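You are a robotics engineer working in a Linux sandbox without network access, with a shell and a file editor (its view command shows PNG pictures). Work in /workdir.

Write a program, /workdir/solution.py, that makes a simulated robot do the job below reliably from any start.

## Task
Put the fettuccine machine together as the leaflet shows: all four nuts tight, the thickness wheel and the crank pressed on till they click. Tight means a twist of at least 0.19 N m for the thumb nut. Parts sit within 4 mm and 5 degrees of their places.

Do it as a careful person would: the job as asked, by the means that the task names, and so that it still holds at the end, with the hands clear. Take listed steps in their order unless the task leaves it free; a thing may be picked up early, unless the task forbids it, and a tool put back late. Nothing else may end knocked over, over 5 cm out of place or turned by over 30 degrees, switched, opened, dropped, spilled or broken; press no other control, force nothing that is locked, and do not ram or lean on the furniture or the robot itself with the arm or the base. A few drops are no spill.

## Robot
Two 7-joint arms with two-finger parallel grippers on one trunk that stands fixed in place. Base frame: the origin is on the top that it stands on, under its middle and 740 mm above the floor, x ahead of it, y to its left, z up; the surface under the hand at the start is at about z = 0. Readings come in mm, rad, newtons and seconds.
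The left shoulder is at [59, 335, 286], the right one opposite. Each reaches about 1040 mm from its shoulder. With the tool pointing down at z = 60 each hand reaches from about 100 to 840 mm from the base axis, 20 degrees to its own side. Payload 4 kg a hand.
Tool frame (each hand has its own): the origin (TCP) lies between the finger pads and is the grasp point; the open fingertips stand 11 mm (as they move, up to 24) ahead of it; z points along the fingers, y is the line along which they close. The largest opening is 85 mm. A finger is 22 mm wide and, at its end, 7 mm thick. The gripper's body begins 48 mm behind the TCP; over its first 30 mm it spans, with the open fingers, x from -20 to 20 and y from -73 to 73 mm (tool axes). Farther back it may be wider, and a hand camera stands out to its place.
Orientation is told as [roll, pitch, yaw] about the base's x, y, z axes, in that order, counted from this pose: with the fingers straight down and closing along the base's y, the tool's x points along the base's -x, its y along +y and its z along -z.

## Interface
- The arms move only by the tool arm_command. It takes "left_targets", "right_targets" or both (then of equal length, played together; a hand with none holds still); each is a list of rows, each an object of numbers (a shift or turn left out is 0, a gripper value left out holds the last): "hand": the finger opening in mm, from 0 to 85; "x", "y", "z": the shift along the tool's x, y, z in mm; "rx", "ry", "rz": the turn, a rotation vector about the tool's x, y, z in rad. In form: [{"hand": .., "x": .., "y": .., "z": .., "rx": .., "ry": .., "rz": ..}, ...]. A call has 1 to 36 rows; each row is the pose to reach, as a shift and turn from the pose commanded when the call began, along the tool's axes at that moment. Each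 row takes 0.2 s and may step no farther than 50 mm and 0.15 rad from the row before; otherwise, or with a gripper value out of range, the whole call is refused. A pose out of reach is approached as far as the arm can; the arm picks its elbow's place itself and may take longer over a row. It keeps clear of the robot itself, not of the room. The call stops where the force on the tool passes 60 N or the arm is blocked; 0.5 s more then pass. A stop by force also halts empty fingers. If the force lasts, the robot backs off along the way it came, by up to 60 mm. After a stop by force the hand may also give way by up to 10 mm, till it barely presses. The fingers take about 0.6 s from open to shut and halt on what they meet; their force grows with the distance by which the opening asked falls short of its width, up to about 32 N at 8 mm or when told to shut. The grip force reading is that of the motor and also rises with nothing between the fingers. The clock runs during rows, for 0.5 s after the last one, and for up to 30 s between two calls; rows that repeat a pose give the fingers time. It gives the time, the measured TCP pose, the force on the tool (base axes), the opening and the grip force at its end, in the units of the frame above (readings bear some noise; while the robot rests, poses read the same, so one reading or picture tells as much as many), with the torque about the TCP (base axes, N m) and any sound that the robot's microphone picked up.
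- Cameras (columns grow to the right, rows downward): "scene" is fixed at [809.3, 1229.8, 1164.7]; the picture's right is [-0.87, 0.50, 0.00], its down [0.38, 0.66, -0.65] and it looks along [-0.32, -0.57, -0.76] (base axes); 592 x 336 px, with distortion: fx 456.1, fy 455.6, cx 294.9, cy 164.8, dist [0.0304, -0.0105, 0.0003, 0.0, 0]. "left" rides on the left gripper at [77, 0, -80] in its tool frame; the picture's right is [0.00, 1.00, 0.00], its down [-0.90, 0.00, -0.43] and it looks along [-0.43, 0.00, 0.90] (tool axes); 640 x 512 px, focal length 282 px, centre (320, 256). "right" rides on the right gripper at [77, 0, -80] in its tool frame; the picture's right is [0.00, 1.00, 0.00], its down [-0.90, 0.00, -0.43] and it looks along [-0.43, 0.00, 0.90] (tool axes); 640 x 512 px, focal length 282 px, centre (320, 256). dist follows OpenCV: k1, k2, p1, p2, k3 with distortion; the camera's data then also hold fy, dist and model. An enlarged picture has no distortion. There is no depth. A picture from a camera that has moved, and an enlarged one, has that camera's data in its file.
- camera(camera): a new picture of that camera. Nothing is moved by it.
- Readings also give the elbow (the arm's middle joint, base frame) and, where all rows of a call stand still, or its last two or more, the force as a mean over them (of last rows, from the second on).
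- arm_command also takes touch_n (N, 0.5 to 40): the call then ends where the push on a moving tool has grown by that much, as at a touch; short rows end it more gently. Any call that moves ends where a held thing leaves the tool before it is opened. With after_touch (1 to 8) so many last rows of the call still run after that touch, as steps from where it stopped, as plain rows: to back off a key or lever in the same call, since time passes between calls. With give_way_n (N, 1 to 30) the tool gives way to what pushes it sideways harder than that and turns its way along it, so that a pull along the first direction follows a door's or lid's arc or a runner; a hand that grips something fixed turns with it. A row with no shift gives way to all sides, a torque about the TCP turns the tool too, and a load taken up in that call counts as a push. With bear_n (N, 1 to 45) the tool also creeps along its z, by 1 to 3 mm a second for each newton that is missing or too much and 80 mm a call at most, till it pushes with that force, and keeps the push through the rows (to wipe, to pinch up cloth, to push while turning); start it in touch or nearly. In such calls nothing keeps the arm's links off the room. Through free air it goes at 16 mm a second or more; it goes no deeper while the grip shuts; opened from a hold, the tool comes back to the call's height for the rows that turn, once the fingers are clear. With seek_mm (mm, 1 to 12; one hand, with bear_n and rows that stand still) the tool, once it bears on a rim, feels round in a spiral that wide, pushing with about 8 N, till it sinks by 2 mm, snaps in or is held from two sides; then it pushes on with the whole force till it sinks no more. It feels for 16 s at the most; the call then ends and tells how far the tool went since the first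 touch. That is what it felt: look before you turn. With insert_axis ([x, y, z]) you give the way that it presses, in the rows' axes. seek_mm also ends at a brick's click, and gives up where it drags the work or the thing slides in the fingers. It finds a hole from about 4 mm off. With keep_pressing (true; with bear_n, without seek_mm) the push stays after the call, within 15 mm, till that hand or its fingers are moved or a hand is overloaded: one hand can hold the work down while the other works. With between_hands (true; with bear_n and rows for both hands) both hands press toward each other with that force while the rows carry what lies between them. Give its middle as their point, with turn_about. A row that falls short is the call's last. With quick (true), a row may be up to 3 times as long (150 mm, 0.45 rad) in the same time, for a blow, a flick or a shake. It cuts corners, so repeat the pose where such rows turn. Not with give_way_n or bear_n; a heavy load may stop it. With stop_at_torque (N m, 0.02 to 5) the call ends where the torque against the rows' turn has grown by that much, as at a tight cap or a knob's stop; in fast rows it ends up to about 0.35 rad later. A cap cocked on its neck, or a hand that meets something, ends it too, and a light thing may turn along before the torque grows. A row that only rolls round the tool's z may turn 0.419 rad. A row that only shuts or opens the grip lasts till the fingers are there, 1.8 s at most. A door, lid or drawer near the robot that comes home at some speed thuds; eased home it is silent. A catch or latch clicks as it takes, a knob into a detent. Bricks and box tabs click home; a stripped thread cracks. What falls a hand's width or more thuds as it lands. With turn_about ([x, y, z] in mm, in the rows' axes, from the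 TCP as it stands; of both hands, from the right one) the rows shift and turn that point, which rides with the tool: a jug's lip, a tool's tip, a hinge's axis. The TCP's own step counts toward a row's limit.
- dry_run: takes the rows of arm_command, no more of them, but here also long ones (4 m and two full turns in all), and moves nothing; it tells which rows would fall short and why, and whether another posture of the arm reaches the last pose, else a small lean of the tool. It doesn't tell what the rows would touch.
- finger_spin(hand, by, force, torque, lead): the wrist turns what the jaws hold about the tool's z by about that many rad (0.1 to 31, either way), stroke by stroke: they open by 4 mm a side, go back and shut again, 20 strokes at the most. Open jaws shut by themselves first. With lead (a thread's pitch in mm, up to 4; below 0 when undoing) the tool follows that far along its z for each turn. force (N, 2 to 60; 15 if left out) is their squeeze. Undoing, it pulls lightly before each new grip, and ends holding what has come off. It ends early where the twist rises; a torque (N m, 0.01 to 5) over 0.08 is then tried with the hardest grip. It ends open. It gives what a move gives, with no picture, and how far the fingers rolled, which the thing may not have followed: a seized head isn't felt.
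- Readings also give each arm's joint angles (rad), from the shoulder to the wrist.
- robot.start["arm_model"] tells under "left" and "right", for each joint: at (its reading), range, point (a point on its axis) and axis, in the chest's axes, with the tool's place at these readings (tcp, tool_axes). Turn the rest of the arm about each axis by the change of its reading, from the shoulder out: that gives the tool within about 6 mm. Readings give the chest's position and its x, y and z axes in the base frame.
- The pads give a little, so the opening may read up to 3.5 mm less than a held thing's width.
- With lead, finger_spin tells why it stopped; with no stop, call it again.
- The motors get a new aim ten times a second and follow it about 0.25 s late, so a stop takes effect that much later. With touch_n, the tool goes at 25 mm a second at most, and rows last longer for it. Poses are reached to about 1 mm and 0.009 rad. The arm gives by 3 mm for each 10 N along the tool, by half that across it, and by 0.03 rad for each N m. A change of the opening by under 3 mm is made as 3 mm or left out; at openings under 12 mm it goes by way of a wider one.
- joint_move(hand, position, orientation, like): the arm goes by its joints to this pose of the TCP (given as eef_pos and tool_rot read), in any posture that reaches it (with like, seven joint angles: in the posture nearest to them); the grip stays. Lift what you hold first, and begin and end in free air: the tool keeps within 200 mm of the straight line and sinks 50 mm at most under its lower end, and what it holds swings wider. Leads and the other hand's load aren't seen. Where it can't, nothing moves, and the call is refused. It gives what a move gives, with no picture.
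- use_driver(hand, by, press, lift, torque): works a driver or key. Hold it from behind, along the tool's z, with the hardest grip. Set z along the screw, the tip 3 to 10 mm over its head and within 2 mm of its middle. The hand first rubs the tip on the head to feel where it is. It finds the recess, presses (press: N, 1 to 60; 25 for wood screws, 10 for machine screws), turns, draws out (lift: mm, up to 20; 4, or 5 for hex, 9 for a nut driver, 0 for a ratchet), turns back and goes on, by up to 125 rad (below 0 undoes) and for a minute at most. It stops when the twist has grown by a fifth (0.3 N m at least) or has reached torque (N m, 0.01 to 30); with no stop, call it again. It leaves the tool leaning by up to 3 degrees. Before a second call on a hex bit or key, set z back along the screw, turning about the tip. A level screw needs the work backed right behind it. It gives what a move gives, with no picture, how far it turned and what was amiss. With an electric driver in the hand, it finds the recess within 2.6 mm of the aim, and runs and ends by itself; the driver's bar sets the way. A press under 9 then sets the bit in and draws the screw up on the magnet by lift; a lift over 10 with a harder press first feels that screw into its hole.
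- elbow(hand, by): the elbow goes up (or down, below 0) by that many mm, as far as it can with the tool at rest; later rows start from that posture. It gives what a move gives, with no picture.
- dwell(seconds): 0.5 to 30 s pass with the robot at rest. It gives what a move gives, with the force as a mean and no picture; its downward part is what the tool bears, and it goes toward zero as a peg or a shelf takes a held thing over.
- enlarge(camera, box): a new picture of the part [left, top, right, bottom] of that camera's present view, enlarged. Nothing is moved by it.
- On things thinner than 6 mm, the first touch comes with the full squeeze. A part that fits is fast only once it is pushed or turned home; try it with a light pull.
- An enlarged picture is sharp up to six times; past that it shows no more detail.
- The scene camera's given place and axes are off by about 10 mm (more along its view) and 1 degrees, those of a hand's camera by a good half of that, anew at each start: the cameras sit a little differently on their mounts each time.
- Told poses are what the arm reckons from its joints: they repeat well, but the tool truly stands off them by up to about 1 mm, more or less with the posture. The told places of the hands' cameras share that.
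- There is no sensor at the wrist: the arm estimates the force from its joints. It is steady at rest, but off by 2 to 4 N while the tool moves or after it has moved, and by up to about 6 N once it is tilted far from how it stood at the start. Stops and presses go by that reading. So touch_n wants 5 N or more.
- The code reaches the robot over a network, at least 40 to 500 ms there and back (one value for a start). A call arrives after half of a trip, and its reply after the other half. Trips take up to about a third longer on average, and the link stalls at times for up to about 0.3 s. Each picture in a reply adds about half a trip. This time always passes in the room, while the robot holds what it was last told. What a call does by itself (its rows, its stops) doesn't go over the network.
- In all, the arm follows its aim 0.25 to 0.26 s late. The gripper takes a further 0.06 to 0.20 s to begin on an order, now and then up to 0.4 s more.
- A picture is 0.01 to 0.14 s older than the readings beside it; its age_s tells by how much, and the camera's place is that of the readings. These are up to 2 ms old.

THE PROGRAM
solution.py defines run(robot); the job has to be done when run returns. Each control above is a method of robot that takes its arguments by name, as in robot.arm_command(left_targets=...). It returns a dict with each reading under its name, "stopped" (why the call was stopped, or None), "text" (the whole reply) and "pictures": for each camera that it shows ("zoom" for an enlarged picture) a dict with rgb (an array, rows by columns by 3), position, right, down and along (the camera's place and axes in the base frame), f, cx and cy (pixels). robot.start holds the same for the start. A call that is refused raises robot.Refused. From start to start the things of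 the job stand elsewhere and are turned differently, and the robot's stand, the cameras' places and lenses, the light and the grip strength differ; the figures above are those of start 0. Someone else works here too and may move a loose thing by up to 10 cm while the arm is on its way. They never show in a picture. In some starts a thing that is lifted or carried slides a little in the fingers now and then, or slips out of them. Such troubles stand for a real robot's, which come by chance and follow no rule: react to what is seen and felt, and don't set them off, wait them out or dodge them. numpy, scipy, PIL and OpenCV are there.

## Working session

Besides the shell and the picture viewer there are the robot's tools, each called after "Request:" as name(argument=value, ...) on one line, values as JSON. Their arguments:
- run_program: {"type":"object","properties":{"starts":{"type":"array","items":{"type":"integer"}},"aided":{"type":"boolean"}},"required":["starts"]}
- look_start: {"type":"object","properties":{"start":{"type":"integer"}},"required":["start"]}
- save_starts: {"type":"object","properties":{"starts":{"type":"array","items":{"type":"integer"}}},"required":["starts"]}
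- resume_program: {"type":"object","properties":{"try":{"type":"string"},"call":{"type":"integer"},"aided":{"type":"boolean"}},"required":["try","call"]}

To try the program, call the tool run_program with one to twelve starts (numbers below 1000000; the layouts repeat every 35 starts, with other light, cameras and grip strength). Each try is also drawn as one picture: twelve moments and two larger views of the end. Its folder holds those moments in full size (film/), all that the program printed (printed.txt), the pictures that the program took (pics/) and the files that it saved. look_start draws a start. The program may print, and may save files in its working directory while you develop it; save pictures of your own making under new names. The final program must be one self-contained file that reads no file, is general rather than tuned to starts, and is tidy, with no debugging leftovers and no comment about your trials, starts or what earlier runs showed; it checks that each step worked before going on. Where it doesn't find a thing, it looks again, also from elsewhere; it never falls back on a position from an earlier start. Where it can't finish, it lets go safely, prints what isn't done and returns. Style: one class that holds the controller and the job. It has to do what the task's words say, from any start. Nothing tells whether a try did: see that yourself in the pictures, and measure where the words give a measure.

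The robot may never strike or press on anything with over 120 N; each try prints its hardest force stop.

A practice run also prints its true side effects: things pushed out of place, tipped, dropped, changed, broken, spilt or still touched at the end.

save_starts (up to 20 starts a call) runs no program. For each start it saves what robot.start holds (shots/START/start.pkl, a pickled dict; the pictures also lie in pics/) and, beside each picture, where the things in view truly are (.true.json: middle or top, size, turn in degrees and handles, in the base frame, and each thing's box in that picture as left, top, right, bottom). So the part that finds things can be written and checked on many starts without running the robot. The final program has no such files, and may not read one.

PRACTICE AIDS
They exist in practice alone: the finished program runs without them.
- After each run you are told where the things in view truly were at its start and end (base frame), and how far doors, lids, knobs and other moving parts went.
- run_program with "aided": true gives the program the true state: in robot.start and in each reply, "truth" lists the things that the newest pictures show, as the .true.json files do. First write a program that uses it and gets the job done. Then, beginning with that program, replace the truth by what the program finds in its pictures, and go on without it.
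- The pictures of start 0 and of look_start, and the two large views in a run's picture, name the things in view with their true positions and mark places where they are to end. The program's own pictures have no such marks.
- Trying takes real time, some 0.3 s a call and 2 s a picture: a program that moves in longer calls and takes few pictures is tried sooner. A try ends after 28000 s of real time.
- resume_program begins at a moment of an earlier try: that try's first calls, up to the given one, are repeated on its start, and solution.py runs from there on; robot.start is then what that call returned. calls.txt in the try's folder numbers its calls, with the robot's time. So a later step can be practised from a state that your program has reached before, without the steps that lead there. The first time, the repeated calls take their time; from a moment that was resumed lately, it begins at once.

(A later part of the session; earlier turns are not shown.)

```bash
cd /workdir; wc -l src/*.py tools/*.py; ls runs | tail -30
```

```text
   72 src/a_head.py
  114 src/b_solids.py
  113 src/c_models.py
  121 src/d_vision.py
   73 src/d_z_search.py
   52 src/e_arm.py
  106 src/g_control.py
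  237 src/h_job.py
   48 tools/ba.py
   57 tools/devlib.py
   37 tools/devtail.py
   65 tools/dv.py
   29 tools/fit_frame.py
   46 tools/fit_parts.py
   14 tools/montage.py
    9 tools/t1.py
    9 tools/t_focal.py
   18 tools/t_parts.py
   19 tools/t_search.py
 1239 total
003_start6
004_start0
005_start0
006_start0
007_start0
008_start0
009_start13
009_start21
009_start32
010_start0
011_start0
012_start0
013_start1
013_start10
013_start13
013_start21
013_start30
013_start32
013_start34
013_start4
014_start1
015_start0
```

```bash
cd /workdir; cat src/a_head.py src/b_solids.py src/c_models.py
```

```text
"""Puts the fettuccine machine together in the order of its leaflet.

Every part is known as a solid model. The hand camera finds a part by fitting the model's edges to a
picture: on the table before it is gripped, in the fingers before it is set in, and in the machine
afterwards. Lengths are in mm, angles in rad, and a pose is a 4 x 4 matrix.
"""
from collections import namedtuple

import cv2
import numpy as np
from scipy.optimize import least_squares
from scipy.spatial.transform import Rotation

DEG = np.pi / 180
X, Y, Z = np.eye(3)


# ---------------------------------------------------------------- poses

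def shift(x=0.0, y=0.0, z=0.0):
    pose = np.eye(4)
    pose[:3, 3] = x, y, z
    return pose


def turn(axis, angle=1.0):
    pose = np.eye(4)
    pose[:3, :3] = cv2.Rodrigues(np.asarray(axis, float) * angle)[0]
    return pose


def nudge(step):
    """The pose of a shift (first three numbers) and a rotation vector (last three)."""
    return shift(*step[:3]) @ turn(step[3:6])


def step_of(pose):
    return np.r_[pose[:3, 3], Rotation.from_matrix(pose[:3, :3]).as_rotvec()]


def flat(x, y, z, yaw):
    return shift(x, y, z) @ turn(Z, yaw)


def inverse(pose):
    out = np.eye(4)
    out[:3, :3] = pose[:3, :3].T
    out[:3, 3] = -pose[:3, :3].T @ pose[:3, 3]
    return out


def carry(pose, points):
    return np.asarray(points, float) @ pose[:3, :3].T + pose[:3, 3]


def yaw_of(pose):
    return np.arctan2(pose[1, 0], pose[0, 0])


def wrap(angle):
    return (angle + np.pi) % (2 * np.pi) - np.pi


def unit(vectors):
    return vectors / np.maximum(np.linalg.norm(vectors, axis=-1, keepdims=True), 1e-9)


def apart(a, b):
    """Distance and angle between two poses."""
    step = step_of(inverse(a) @ b)
    return np.linalg.norm(step[:3]), np.linalg.norm(step[3:])


# ---------------------------------------------------------------- solid models

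# solids: convex bodies, each as FACES planes (n, d) with n.p + d <= 0 inside; points and tangents:
# samples of the sharp edges; rods: (end, end, radius) of the round bodies, whose outline depends on the view.
Shape = namedtuple("Shape", "solids points tangents rods")
FACES = 12
NO_SOLIDS, NO_POINTS = np.zeros((0, FACES, 4)), np.zeros((0, 3))


def samples_on(length, gap=2.5):
    count = max(2, int(round(length / gap)))
    return (np.arange(count)[:, None] + 0.5) / count


def line(a, b):
    a, b = np.asarray(a, float), np.asarray(b, float)
    t = samples_on(np.linalg.norm(b - a))
    return Shape(NO_SOLIDS, a + t * (b - a), np.tile(unit(b - a), (len(t), 1)), [])


def ring(centre, radius, axis=2):
    u, v = np.roll(np.eye(3), -axis, 0)[1:]
    a = 2 * np.pi * samples_on(2 * np.pi * radius, 1.5)
    return Shape(NO_SOLIDS, centre + radius * (np.cos(a) * u + np.sin(a) * v), np.cos(a) * v - np.sin(a) * u, [])


def join(*shapes):
    return Shape(*(np.concatenate([s[k] for s in shapes]) for k in range(3)), sum((s.rods for s in shapes), []))


def prism(outline, low, high, axis=2):
    """A convex outline, given in the two axes that follow `axis`, swept along that axis."""
    w, u, v = np.roll(np.eye(3), -axis, 0)
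    low, high = sorted((low, high))
    corners = np.array([a * u + b * v for a, b in outline])
    planes, edges = [np.r_[w, -high], np.r_[-w, low]], []
    for a, b in zip(corners, np.roll(corners, -1, 0)):
        normal = unit(np.cross(b - a, w))
        normal *= np.sign(normal @ (a - corners.mean(0)))
        planes.append(np.r_[normal, -normal @ a])
        edges += [line(a + low * w, b + low * w), line(a + high * w, b + high * w), line(a + low * w, a + high * w)]
    return join(*edges)._replace(solids=np.array([planes + planes[:1] * (FACES - len(planes))]))


def box(xs, ys, zs):
    return prism([(xs[0], ys[0]), (xs[1], ys[0]), (xs[1], ys[1]), (xs[0], ys[1])], *zs)


def blank(shape):
    """The same body without edges: it only hides things."""
    return Shape(shape.solids, NO_POINTS, NO_POINTS, [])


def rod(at, radius, low, high, axis=2, rims=True):
    w, u, v = np.roll(np.eye(3), -axis, 0)
    angles = np.arange(FACES - 2) * 2 * np.pi / (FACES - 2)
    body = blank(prism(at + radius * np.c_[np.cos(angles), np.sin(angles)], low, high, axis))
    ends = [at[0] * u + at[1] * v + h * w for h in (low, high)]
    return join(body._replace(rods=[(*ends, radius)]), *(ring(end, radius, axis) for end in ends if rims))


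def moved(shape, pose):
    normals = shape.solids[..., :3] @ pose[:3, :3].T
    solids = np.concatenate([normals, (shape.solids[..., 3] - normals @ pose[:3, 3])[..., None]], -1)
    return Shape(solids, carry(pose, shape.points), shape.tangents @ pose[:3, :3].T,
                 [(carry(pose, a), carry(pose, b), r) for a, b, r in shape.rods])


def inside(solids, points, margin=0.0):
    hit = np.zeros(len(points), bool)
    for planes in solids:
        hit |= (points @ planes[:, :3].T + planes[:, 3]).max(1) < margin
    return hit


def fused(*shapes):
    """Shapes joined into one body: edges that vanish in a flat face or inside the body are dropped."""
    shape = join(*shapes)
    u = unit(np.cross(shape.tangents, [0.31, 0.53, 0.79]))
    v = np.cross(shape.tangents, u)
    angles = np.arange(24) * np.pi / 12
    filled = sum(inside(shape.solids, shape.points + 0.2 * (np.cos(a) * u + np.sin(a) * v), 1e-6) for a in angles)
    keep = (abs(filled - 12) > 1) & (filled < 22)
    return shape._replace(points=shape.points[keep], tangents=shape.tangents[keep])


def hidden(solids, eye, points):
    """Which points cannot be seen from the eye."""
    rays = points - eye
    rays *= 1 - 0.8 / np.linalg.norm(rays, axis=1, keepdims=True)
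    out = np.zeros(len(points), bool)
    for planes in solids:
        rate = rays @ planes[:, :3].T
        with np.errstate(divide="ignore", invalid="ignore"):
            t = -(planes[:, :3] @ eye + planes[:, 3] + 0.1) / rate
        enter = np.where(rate < 0, t, 0).max(1)
        leave = np.where(rate >= 0, t, 1).min(1)
        out |= np.maximum(enter, 0) < np.minimum(leave, 1)
    return out


def outline(shape, eye):
    """Points and tangents of all edges, with the outlines of the round bodies as seen from the eye."""
    parts = [shape]
    for a, b, radius in shape.rods:
        axis = unit(b - a)
        toward = eye - a - axis * (axis @ (eye - a))
        lean = min(radius / np.linalg.norm(toward), 1.0)
        for side in (-1, 1):
            out = radius * (lean * unit(toward) + side * np.sqrt(1 - lean ** 2) * np.cross(axis, unit(toward)))
            parts.append(line(a + out, b + out))
    return join(*parts)[1:3]



# ---------------------------------------------------------------- the machine and its parts

# The frame's axes: origin on the table midway between the cheeks, x toward the crank, y toward the chute.
PLATE_TOP, CHEEK_TOP, STUD_TOP, PIN_TOP, SLOT_FLOOR, BAR_TOP = 12.0, 125.0, 150.0, 136.0, 96.7, 139.0
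CHEEK_X, STUD_Y, PIN_X, COMB_Y, GUIDE_Y, AXLE_END = 87.0, 80.0, -122.0, -62.0, 63.0, 117.0
ROLLER_Y = (41.0, 15.0, -15.0, -41.0)
AXLE_Z = SLOT_FLOOR + 5
CHUTE_PLATE = shift(0, -1.8, 33.4) @ turn(X, 41.7 * DEG)        # the chute's sloping face in the chute's axes


def frame_shape():
    parts = [prism([(-95, 0), (95, 0), (95, 10.5), (93.5, PLATE_TOP), (-93.5, PLATE_TOP), (-95, 10.5)], -139, 97.5, 0),
             box((-138, -96), (-29.5, 29.5), (PLATE_TOP, CHEEK_TOP)), rod((PIN_X, 0), 3, CHEEK_TOP, PIN_TOP)]
    slots = [(COMB_Y, 2.45)] + [(y, 5.45) for y in reversed(ROLLER_Y)]
    ends = [(-92, 0)] + [(y + side * half, 1.9) for y, half in slots for side in (-1, 1)] + [(92, 0)]
    for side in (-1, 1):
        parts += [box((side * 78, side * 96), (-92, 92), (PLATE_TOP, SLOT_FLOOR)),
                  box((side * 67, side * 78), (GUIDE_Y - 2.5, GUIDE_Y + 2.5), (91.5, 96))]
        for (a, bevel_a), (b, bevel_b) in zip(ends[::2], ends[1::2]):
            tooth = [(a, SLOT_FLOOR), (b, SLOT_FLOOR), (b, CHEEK_TOP - 2.1), (b - bevel_b, CHEEK_TOP),
                     (a + bevel_a, CHEEK_TOP), (a, CHEEK_TOP - 2.1)]
            parts.append(prism(tooth, side * 78, side * 96, 0))
        for end in (-1, 1):
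            jaw = [(GUIDE_Y + end * y, z) for y, z in ((2.5, 91.5), (7.8, 91.5), (7.8, 124), (3.8, 124), (2.5, 122.3))]
            parts += [rod((side * CHEEK_X, end * STUD_Y), 2.9, CHEEK_TOP, STUD_TOP - 1),
                      prism(jaw, side * 67, side * 78, 0)]
    return fused(*parts)


def dish_shape():
    parts = [blank(box((-65, 65), (-70, 70), (0, 3)))]
    for side in (-1, 1):
        parts += [blank(box((side * 62.3, side * 64.9), (-68, 68), (0, 17.4))),
                  blank(box((-63, 63), (side * 67.3, side * 69.9), (0, 17.4)))]
        for inset, z in ((0, 17.4), (2.7, 17.4), (0.1, 0.3)):
            parts += [line((side * (65 - inset), -63, z), (side * (65 - inset), 63, z)),
                      line((-58, side * (70 - inset), z), (58, side * (70 - inset), z))]
    return join(*parts)


def roller_shape(grooved, axle_end=94.0):
    barrel = [rod((0, 0), 12.5, -76, 76, 0)]
    if grooved:
        barrel = [rod((0, 0), 10.25, -75, 75, 0, rims=False)]
        barrel += [rod((0, 0), 12.45, x - 3.2 - 2.2 * (x < -70), x + 3.2 + 2.2 * (x > 70), 0)
                   for x in 11.77 * np.arange(-6, 7)]
    return fused(rod((0, 0), 4.95, -93.5, axle_end - 0.5, 0), *barrel)


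def comb_shape():
    teeth = [box((x - 2.95, x + 2.95), (-1.85, 1.85), (0, 11.1)) for x in 11.79 * np.arange(-5.5, 6)]
    ribs = [box((side * 74, side * 76), (-3.75, 3.75), (2, 23.8)) for side in (-1, 1)]
    return fused(box((-93.8, 93.8), (-1.85, 1.85), (11.1, 25.8)), *teeth, *ribs)


def bar_shape():
    return join(box((-10.95, 10.95), (-92, 92), (0, 13.8)), *(ring((0, y, 13.8), 3.7) for y in (-STUD_Y, STUD_Y)))


def knob_shape(radius, height, spot, skirt):
    return join(fused(rod((0, 0), radius, 4, height), rod((0, 0), skirt, 0, 4)), ring((0, 0, height + 0.4), spot))


def chute_shape():
    sloping = [box((-66, 66), (0, 76.1), (-2.5, 0))]
    sloping += [box((side * 63.2, side * 66), (13.3, 76.1), (0, 7.25)) for side in (-1, 1)]
    return fused(box((-74.8, 74.8), (-1.9, 1.9), (0, 25.8)), box((-66, 66), (-1.9, 1.9), (25.8, 33.5)),
                 moved(join(*sloping), CHUTE_PLATE))


def crank_shape():
    """The origin is the mouth of the socket; the arm hangs down."""
    return join(rod((0, 0), 9.5, 0, 24.1, 0), ring((0, 0, 0), 6.5, 0), box((19.5, 23.3), (-5.8, 5.8), (-75.8, -8)),
                rod((0, -70), 9.5, 31, 78, 0, rims=False), rod((0, -70), 6.4, 78, 84, 0))


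# A colour is a list of ranges (lowest, highest) of log brightness, warmth (red over blue) and redness.
STEEL = [((4.1, -0.02, -0.12), (9, 0.78, 0.12))]
BRASS = [((0, 0.4, -1), (9, 9, -0.11)), ((5.3, -0.1, -1), (9, 9, 0.1))]
BLACK = [((0, 0.05, -0.12), (5.3, 0.65, 0.12))]
WHITE = [((4.6, -0.08, -0.15), (9, 0.7, 0.12))]
RED = [((0, 0, 0.13), (9, 9, 9))]

# core: points well inside the body; symmetry: how many turns about its own x and z leave it looking the same;
# rests: the ways in which it lies, over the middle of the table's and a tray's height unless it has a stand.
Part = namedtuple("Part", "name shape core colour symmetry rests")
ROUND = 360


def part_of(name, shape, rests, colour=(), symmetry=(1, 1)):
    spots = np.random.default_rng(0).uniform(shape.points.min(0), shape.points.max(0), (6000, 3))
    return Part(name, shape, spots[inside(shape.solids, spots, -0.8)][:200], colour, symmetry, rests)


def symmetry_at(part, rest):
    """How many turns about the upright leave a part at rest looking the same."""
    return part.symmetry[1] if abs(rest[2, 2]) > 0.99 else 1


FRAME = part_of("frame", frame_shape(), [np.eye(4)])
DISH = part_of("flour dish", dish_shape(), [shift(z=4)], WHITE, (1, 2))
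SMOOTH = part_of("smooth roller", roller_shape(False), [shift(z=23.5)], STEEL, (ROUND, 2))
SHORT = part_of("short grooved roller", roller_shape(True), [shift(z=23.5)], BRASS, (ROUND, 2))
LONG = part_of("long grooved roller", roller_shape(True, AXLE_END), [shift(z=23.5)], BRASS, (ROUND, 1))
COMB = part_of("comb", comb_shape(), [shift(z=19)], BLACK, (1, 2))
BAR = part_of("bearing bar", bar_shape(), [shift(z=4)], RED, (2, 2))
NUT = part_of("thumb nut", knob_shape(12.2, 17, 5.05, 9), [shift(z=4)], (), (1, ROUND))
WHEEL = part_of("thickness wheel", knob_shape(15, 20.2, 8.7, 16.5), [shift(z=2)], (), (1, ROUND))
CHUTE = part_of("feed chute", chute_shape(), [shift(z=7) @ turn(X, -1.8 * DEG)], RED)
CRANK = part_of("crank", crank_shape(), [shift(z=13.5) @ turn(X, 90 * DEG)])
AXLE_TIP = rod((0, 0), 4.95, 98, AXLE_END - 0.5, 0)     # what tells the long roller from the short one
```

```bash
cd /workdir; cat src/d_vision.py src/d_z_search.py src/e_arm.py
```

```text
# ---------------------------------------------------------------- fitting models to pictures

# image: smoothed RGB; camera and tool: their poses in the base frame; cover: solids of the fingers there.
View = namedtuple("View", "image f centre camera tool cover")
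Match = namedtuple("Match", "points normals found weight")
EDGE_STEP = 5.0         # grey levels a pixel that count as half an edge
CELL, BINS = 2.0, 8     # mm a cell of a plan of the table; edge directions told apart


def project(view, points):
    """Pixels of points given in the camera's axes."""
    return view.centre + view.f * points[:, :2] / np.maximum(points[:, 2:], 1.0)


def sample(image, pixels):
    pixels = pixels.astype(np.float32)
    return cv2.remap(image, pixels[..., 0], pixels[..., 1], cv2.INTER_LINEAR, borderMode=cv2.BORDER_REPLICATE)


def in_picture(view, pixels, margin=3):
    return ((pixels > margin) & (pixels < np.array(view.image.shape[1::-1]) - 1 - margin)).all(-1)


def visible_edges(view, shape, pose, others=NO_SOLIDS):
    """Edge points of the shape that the view shows, with their pixels and their normals in the picture."""
    to_camera = inverse(view.camera) @ pose
    eye = inverse(to_camera)[:3, 3]
    points, tangents = outline(shape, eye)
    pixels = project(view, carry(to_camera, points))
    along = project(view, carry(to_camera, points + 0.1 * tangents)) - pixels
    depth = carry(to_camera, points)[:, 2]
    keep = np.flatnonzero(in_picture(view, pixels) & (depth > 15)
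                          & (np.linalg.norm(along, axis=1) * depth > 0.03 * view.f))
    keep = keep[~hidden(shape.solids, eye, points[keep])]
    keep = keep[~hidden(np.concatenate([view.cover, others]), view.camera[:3, 3], carry(pose, points[keep]))]
    return points[keep], pixels[keep], unit(along[keep])[:, ::-1] * [1, -1]


def match_edges(view, shape, pose, reach, others=NO_SOLIDS):
    """For each visible edge point, the clearest nearby step in the picture across that edge."""
    points, pixels, normals = visible_edges(view, shape, pose, others)
    if not len(points):
        return Match(points, normals, pixels, np.zeros(0))
    steps = np.arange(-np.ceil(2 * reach + 1), np.ceil(2 * reach + 1) + 0.1, 0.5)
    across = pixels[:, None] + steps[:, None] * normals[:, None]
    sideways = normals[:, None, ::-1] * [1, -1]
    profile = sum(sample(view.image, across + k * sideways) for k in (-1.5, 0, 1.5)) / 3
    slope = np.sqrt(((profile[:, 2:] - profile[:, :-2]) ** 2).mean(2))
    before, here, after = slope[:, :-2], slope[:, 1:-1], slope[:, 2:]
    offset = steps[2:-2] + 0.25 * (before - after) / np.minimum(before - 2 * here + after, -1e-6)
    strength = here ** 2 / (here ** 2 + EDGE_STEP ** 2) * ((here >= before) & (here > after))
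    best = (strength * np.sqrt(here) * np.exp(-0.5 * (steps[2:-2] / reach) ** 2)).argmax(1)
    rows = np.arange(len(points))
    weight = strength[rows, best]
    return Match(points, normals, pixels + normals * np.where(weight > 0, offset[rows, best], 0)[:, None], weight)


def misses(view, match, to_camera):
    return ((project(view, carry(to_camera, match.points)) - match.found) * match.normals).sum(1)


def fit(views, shape, place, slack, reaches=(6, 4, 2.5, 1.5, 1.2), others=NO_SOLIDS):
    """The numbers p for which the shape's edges lie best on the pictures.

    place(p, k) gives the poses of the camera and of the shape for view k; slack is how far from zero
    each number is expected to be.
    """
    slack = np.asarray(slack, float)
    p = np.zeros(len(slack))

    def residual(q):
        poses = [place(q, k) for k in range(len(views))]
        return np.concatenate([misses(v, m, inverse(c) @ s) for v, m, (c, s) in zip(views, matches, poses)])

    for reach in reaches:
        matches = []
        for k, view in enumerate(views):
            camera, pose = place(p, k)
            matches.append(match_edges(view._replace(camera=camera), shape, pose, reach, others))
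        strength = np.concatenate([m.weight for m in matches])
        for _ in range(4):
            r = residual(p)
            jacobian = np.stack([(residual(p + d) - r) * 100 for d in np.diag(slack / 100)], 1)
            weighted = jacobian.T * (0.2 * strength / (1 + (r / (0.5 * reach)) ** 2) ** 2)
            p = p - slack * np.linalg.solve(weighted @ jacobian + np.eye(len(p)), weighted @ r + p / slack)
    return p


def edge_score(view, shape, pose, others=NO_SOLIDS):
    """The share of the visible edge points that lie on an edge of the picture, and their number."""
    match = match_edges(view, shape, pose, 1.2, others)
    hits = match.weight * np.exp(-0.5 * (misses(view, match, inverse(view.camera) @ pose) / 0.9) ** 2)
    return hits.sum() / max(len(hits), 1), len(hits)



def has_colour(rgb, colour):
    """From 0 to 1, how well each pixel lies within one of the colour's ranges of brightness, warmth and redness."""
    red, green, blue = np.moveaxis(np.log(rgb + 6), -1, 0)
    tones = np.stack([(red + green + blue) / 3, red - blue, 0.6 * red - green + 0.4 * blue], -1)
    out = np.zeros(rgb.shape[:-1], np.float32)
    for low, high in colour:
        margin = (np.minimum(tones - np.float32(low), np.float32(high) - tones) / np.float32([0.4, 0.16, 0.08])).min(-1)
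        out = np.maximum(out, np.clip(margin + 0.5, 0, 1))
    return out


def settle(view, part, pose, rise=1.0, reach=4.0, others=NO_SOLIDS):
    """Refine the pose of a part that rests on something: it may shift, and turn about the upright."""
    def place(p, _=0):
        return view.camera, shift(*p[:3]) @ pose @ turn(pose[2, :3], p[3])
    return place(fit([view], part.shape, place, [5, 5, rise, 0.05], np.geomspace(reach, 1.2, 5), others))[1]


def colour_score(view, part, pose, others=NO_SOLIDS):
    """The share of the part's visible body that has the part's colour."""
    spots = carry(pose, part.core)
    pixels = project(view, carry(inverse(view.camera), spots))
    pixels = pixels[in_picture(view, pixels) & ~hidden(np.concatenate([view.cover, others]), view.camera[:3, 3], spots)]
    return has_colour(sample(view.image, pixels[None]), part.colour).mean() if len(pixels) and part.colour else 1.0


def edge_maps(view, plan):
    """For each direction, how clearly each cell of a plan of the table shows such an edge."""
    dx, dy = cv2.Sobel(plan, -1, 1, 0, scale=0.125), cv2.Sobel(plan, -1, 0, 1, scale=0.125)
    xx, yy, xy = ((a * b).mean(2) for a, b in ((dx, dx), (dy, dy), (dx, dy)))
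    energy = xx + yy + 1e-6
    strength = energy / (energy + EDGE_STEP ** 2 + cv2.blur(energy, (9, 9)))
    maps = []
    for angle in np.arange(BINS) * np.pi / BINS:
        c, s = float(np.cos(angle)), float(np.sin(angle))
        clear = cv2.dilate(strength * ((c * c * xx + 2 * c * s * xy + s * s * yy) / energy) ** 6, np.ones((3, 3)))
        maps.append(clear - 0.7 * cv2.blur(clear, (21, 21)))
    return maps


def some(rows, count):
    return rows[np.random.default_rng(0).permutation(len(rows))[:count]]


def stencil(part, rest):
    """How a part at rest looks from above: rows of x, y, z, edge direction (nan for its colour) and weight."""
    lying, sky = moved(part.shape, rest), np.array([1.0, 2.0, 3000.0])
    points, tangents = outline(lying, sky)
    rim = ~hidden(lying.solids, sky, points) & (abs(tangents[:, 2]) < 0.75)
    edges = np.c_[points, np.arctan2(tangents[:, 1], tangents[:, 0]) + np.pi / 2][rim]
    groups = [(some(edges, 150), 1.0)]
    if part.colour:
        across = np.c_[np.cos(edges[:, 3]), np.sin(edges[:, 3]), 0 * edges[:, 3]]
        halo = np.concatenate([edges[:, :3] + gap * across for gap in (-9, -5, 5, 9)])
        clear = ~sum(hidden(lying.solids, sky, halo + [x, y, -200]) for x in (-2, 2) for y in (-2, 2)).astype(bool)
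        groups += [(np.c_[spots, np.full(len(spots), np.nan)], weight)
                   for spots, weight in ((some(carry(rest, part.core), 70), 0.5), (some(halo[clear], 70), -0.4))]
    rows = []
    for spots, weight in groups:
        far = np.linalg.norm(spots[:, :2] - edges[:, :2].mean(0), axis=1)
        share = 1 + (far / far.mean()) ** 3
        rows.append(np.c_[spots, weight * share / share.sum()])
    return np.concatenate(rows)


def search(view, part, rest, middle, radius, count):
    """The best poses of a part near `middle`, each its pose at rest shifted and turned on the table."""
    spots = stencil(part, rest)
    extent, level = np.linalg.norm(spots[:, :2], axis=1).max(), np.median(spots[:, 2])
    pad, span = int(extent / CELL) + 2, 2 * int(radius / CELL) + 1
    size = span + 2 * pad
    corner = np.asarray(middle[:2]) - CELL * (size // 2)
    x, y = np.meshgrid(*2 * [(np.arange(2 * size) - 0.5) * CELL / 2])
    pixels = project(view, carry(inverse(view.camera) @ shift(*corner, level), np.c_[x.ravel(), y.ravel(), 0 * x.ravel()]))
    pixels = pixels.reshape(*x.shape, 2)
    plan = sample(view.image, pixels)
    maps = edge_maps(view, plan) + [has_colour(plan, part.colour)]
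    maps = [cv2.resize(m * in_picture(view, pixels), (size, size), interpolation=cv2.INTER_AREA) for m in maps]
    layers, nadir, eye = {}, (view.camera[:2, 3] - corner) / CELL, view.camera[2, 3] - level
    storeys = np.round((spots[:, 2] - level) / 4).astype(int)
    for storey in set(storeys):
        scale = 1 - 4 * storey / eye
        layers[storey] = [cv2.warpAffine(m, np.c_[scale * np.eye(2), (1 - scale) * nadir], (size, size)) for m in maps]
    period = 2 * np.pi / symmetry_at(part, rest)
    best, best_yaw = np.full((span, span), -np.inf, np.float32), np.zeros((span, span))
    for yaw in np.linspace(0, period, max(1, int(period * extent / (1.3 * CELL))), endpoint=False):
        cells = np.round(carry(turn(Z, yaw), spots[:, :3])[:, :2] / CELL).astype(int) + pad
        kinds = np.nan_to_num(np.round((spots[:, 3] + yaw) * BINS / np.pi) % BINS, nan=BINS).astype(int)
        total = np.zeros((span, span), np.float32)
        for (u, v), kind, storey, weight in zip(cells, kinds, storeys, spots[:, 4]):
            total = cv2.scaleAdd(layers[storey][kind][v:v + span, u:u + span], weight, total)
        best_yaw[total > best] = yaw
        best = np.maximum(best, total)
    rows, columns = np.nonzero(best == cv2.dilate(best, np.ones((9, 9))))
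    order = np.argsort(-best[rows, columns])[:count]
    return [(best[v, u], flat(*(corner + CELL * (np.array([u, v]) + pad)), 0, best_yaw[v, u]) @ rest)
            for v, u in zip(rows[order], columns[order])]

# ---------------------------------------------------------------- the arm

DOWN = np.diag([-1.0, 1.0, -1.0, 1.0])      # the tool pointing down, closing along y
LENS_TILT = np.arcsin(0.43)
LENS = shift(77, 0, -80) @ turn(Y, -LENS_TILT) @ turn(Z, 90 * DEG)


def tip_depth(opening):
    """How far the fingertips stand ahead of the TCP."""
    return 11 + 57.15 * (np.sqrt(1 - ((opening / 2 - 5) / 57.15) ** 2) - 0.761)


def finger_solids(opening):
    half, parts = opening / 2, [box((-39, 39), (-45, 45), (-150, -52))]
    for side in (-1, 1):
        parts += [box((-12.5, 12.5), (side * (half - 1), side * (half + 9)), (-20, tip_depth(opening) + 1.5)),
                  box((-15, 15), (side * (half + 2), side * (half + 19)), (-22, tip_depth(opening) - 18)),
                  box((-21, 21), (side * 3, side * (half + 36)), (-60, tip_depth(opening) - 37))]
    return join(*parts)


def arm_chain(model, joints):
    """The tool's pose and the points on the joints' axes, in the chest's axes."""
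    pose, points = np.eye(4), []
    for angle, at, point, axis in zip(joints, model["at"], model["point"], model["axis"]):
        points.append(carry(pose, point))
        joint = turn(unit(np.array(axis)), angle - at)
        joint[:3, 3] = point - joint[:3, :3] @ point
        pose = pose @ joint
    tool = shift(*model["tcp"])
    tool[:3, :3] = np.transpose(model["tool_axes"])
    return pose @ tool, np.array(points)


def arm_posture(model, pose):
    """Joint angles with the elbow up that reach the pose (chest's axes), and how far they stay from their limits."""
    wrist = carry(pose, [0, 0, -309]) - model["point"][1]
    bearing = np.arctan2(wrist[1], wrist[0])
    guess = np.array([bearing * model["axis"][0][2], 0.3, 0, 1.7, 0, 1.1, 0])
    twist = step_of(inverse(arm_chain(model, guess)[0]) @ pose)
    guess[6] = wrap(twist[5] * np.sign(np.dot(model["axis"][6], model["tool_axes"][2])))

    def miss(joints):
        return np.r_[step_of(inverse(pose) @ arm_chain(model, joints)[0]) * [1, 1, 1, 300, 300, 300], 3 * joints[2]]

    solution = least_squares(miss, guess, method="lm", xtol=1e-4, ftol=1e-4, max_nfev=250)
    joints = wrap(solution.x)
    low, high = np.transpose(model["range"])
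    spare = min((joints - low).min(), (high - joints).min())
    return joints, spare if np.linalg.norm(solution.fun[:6]) < 1 else -1.0
```

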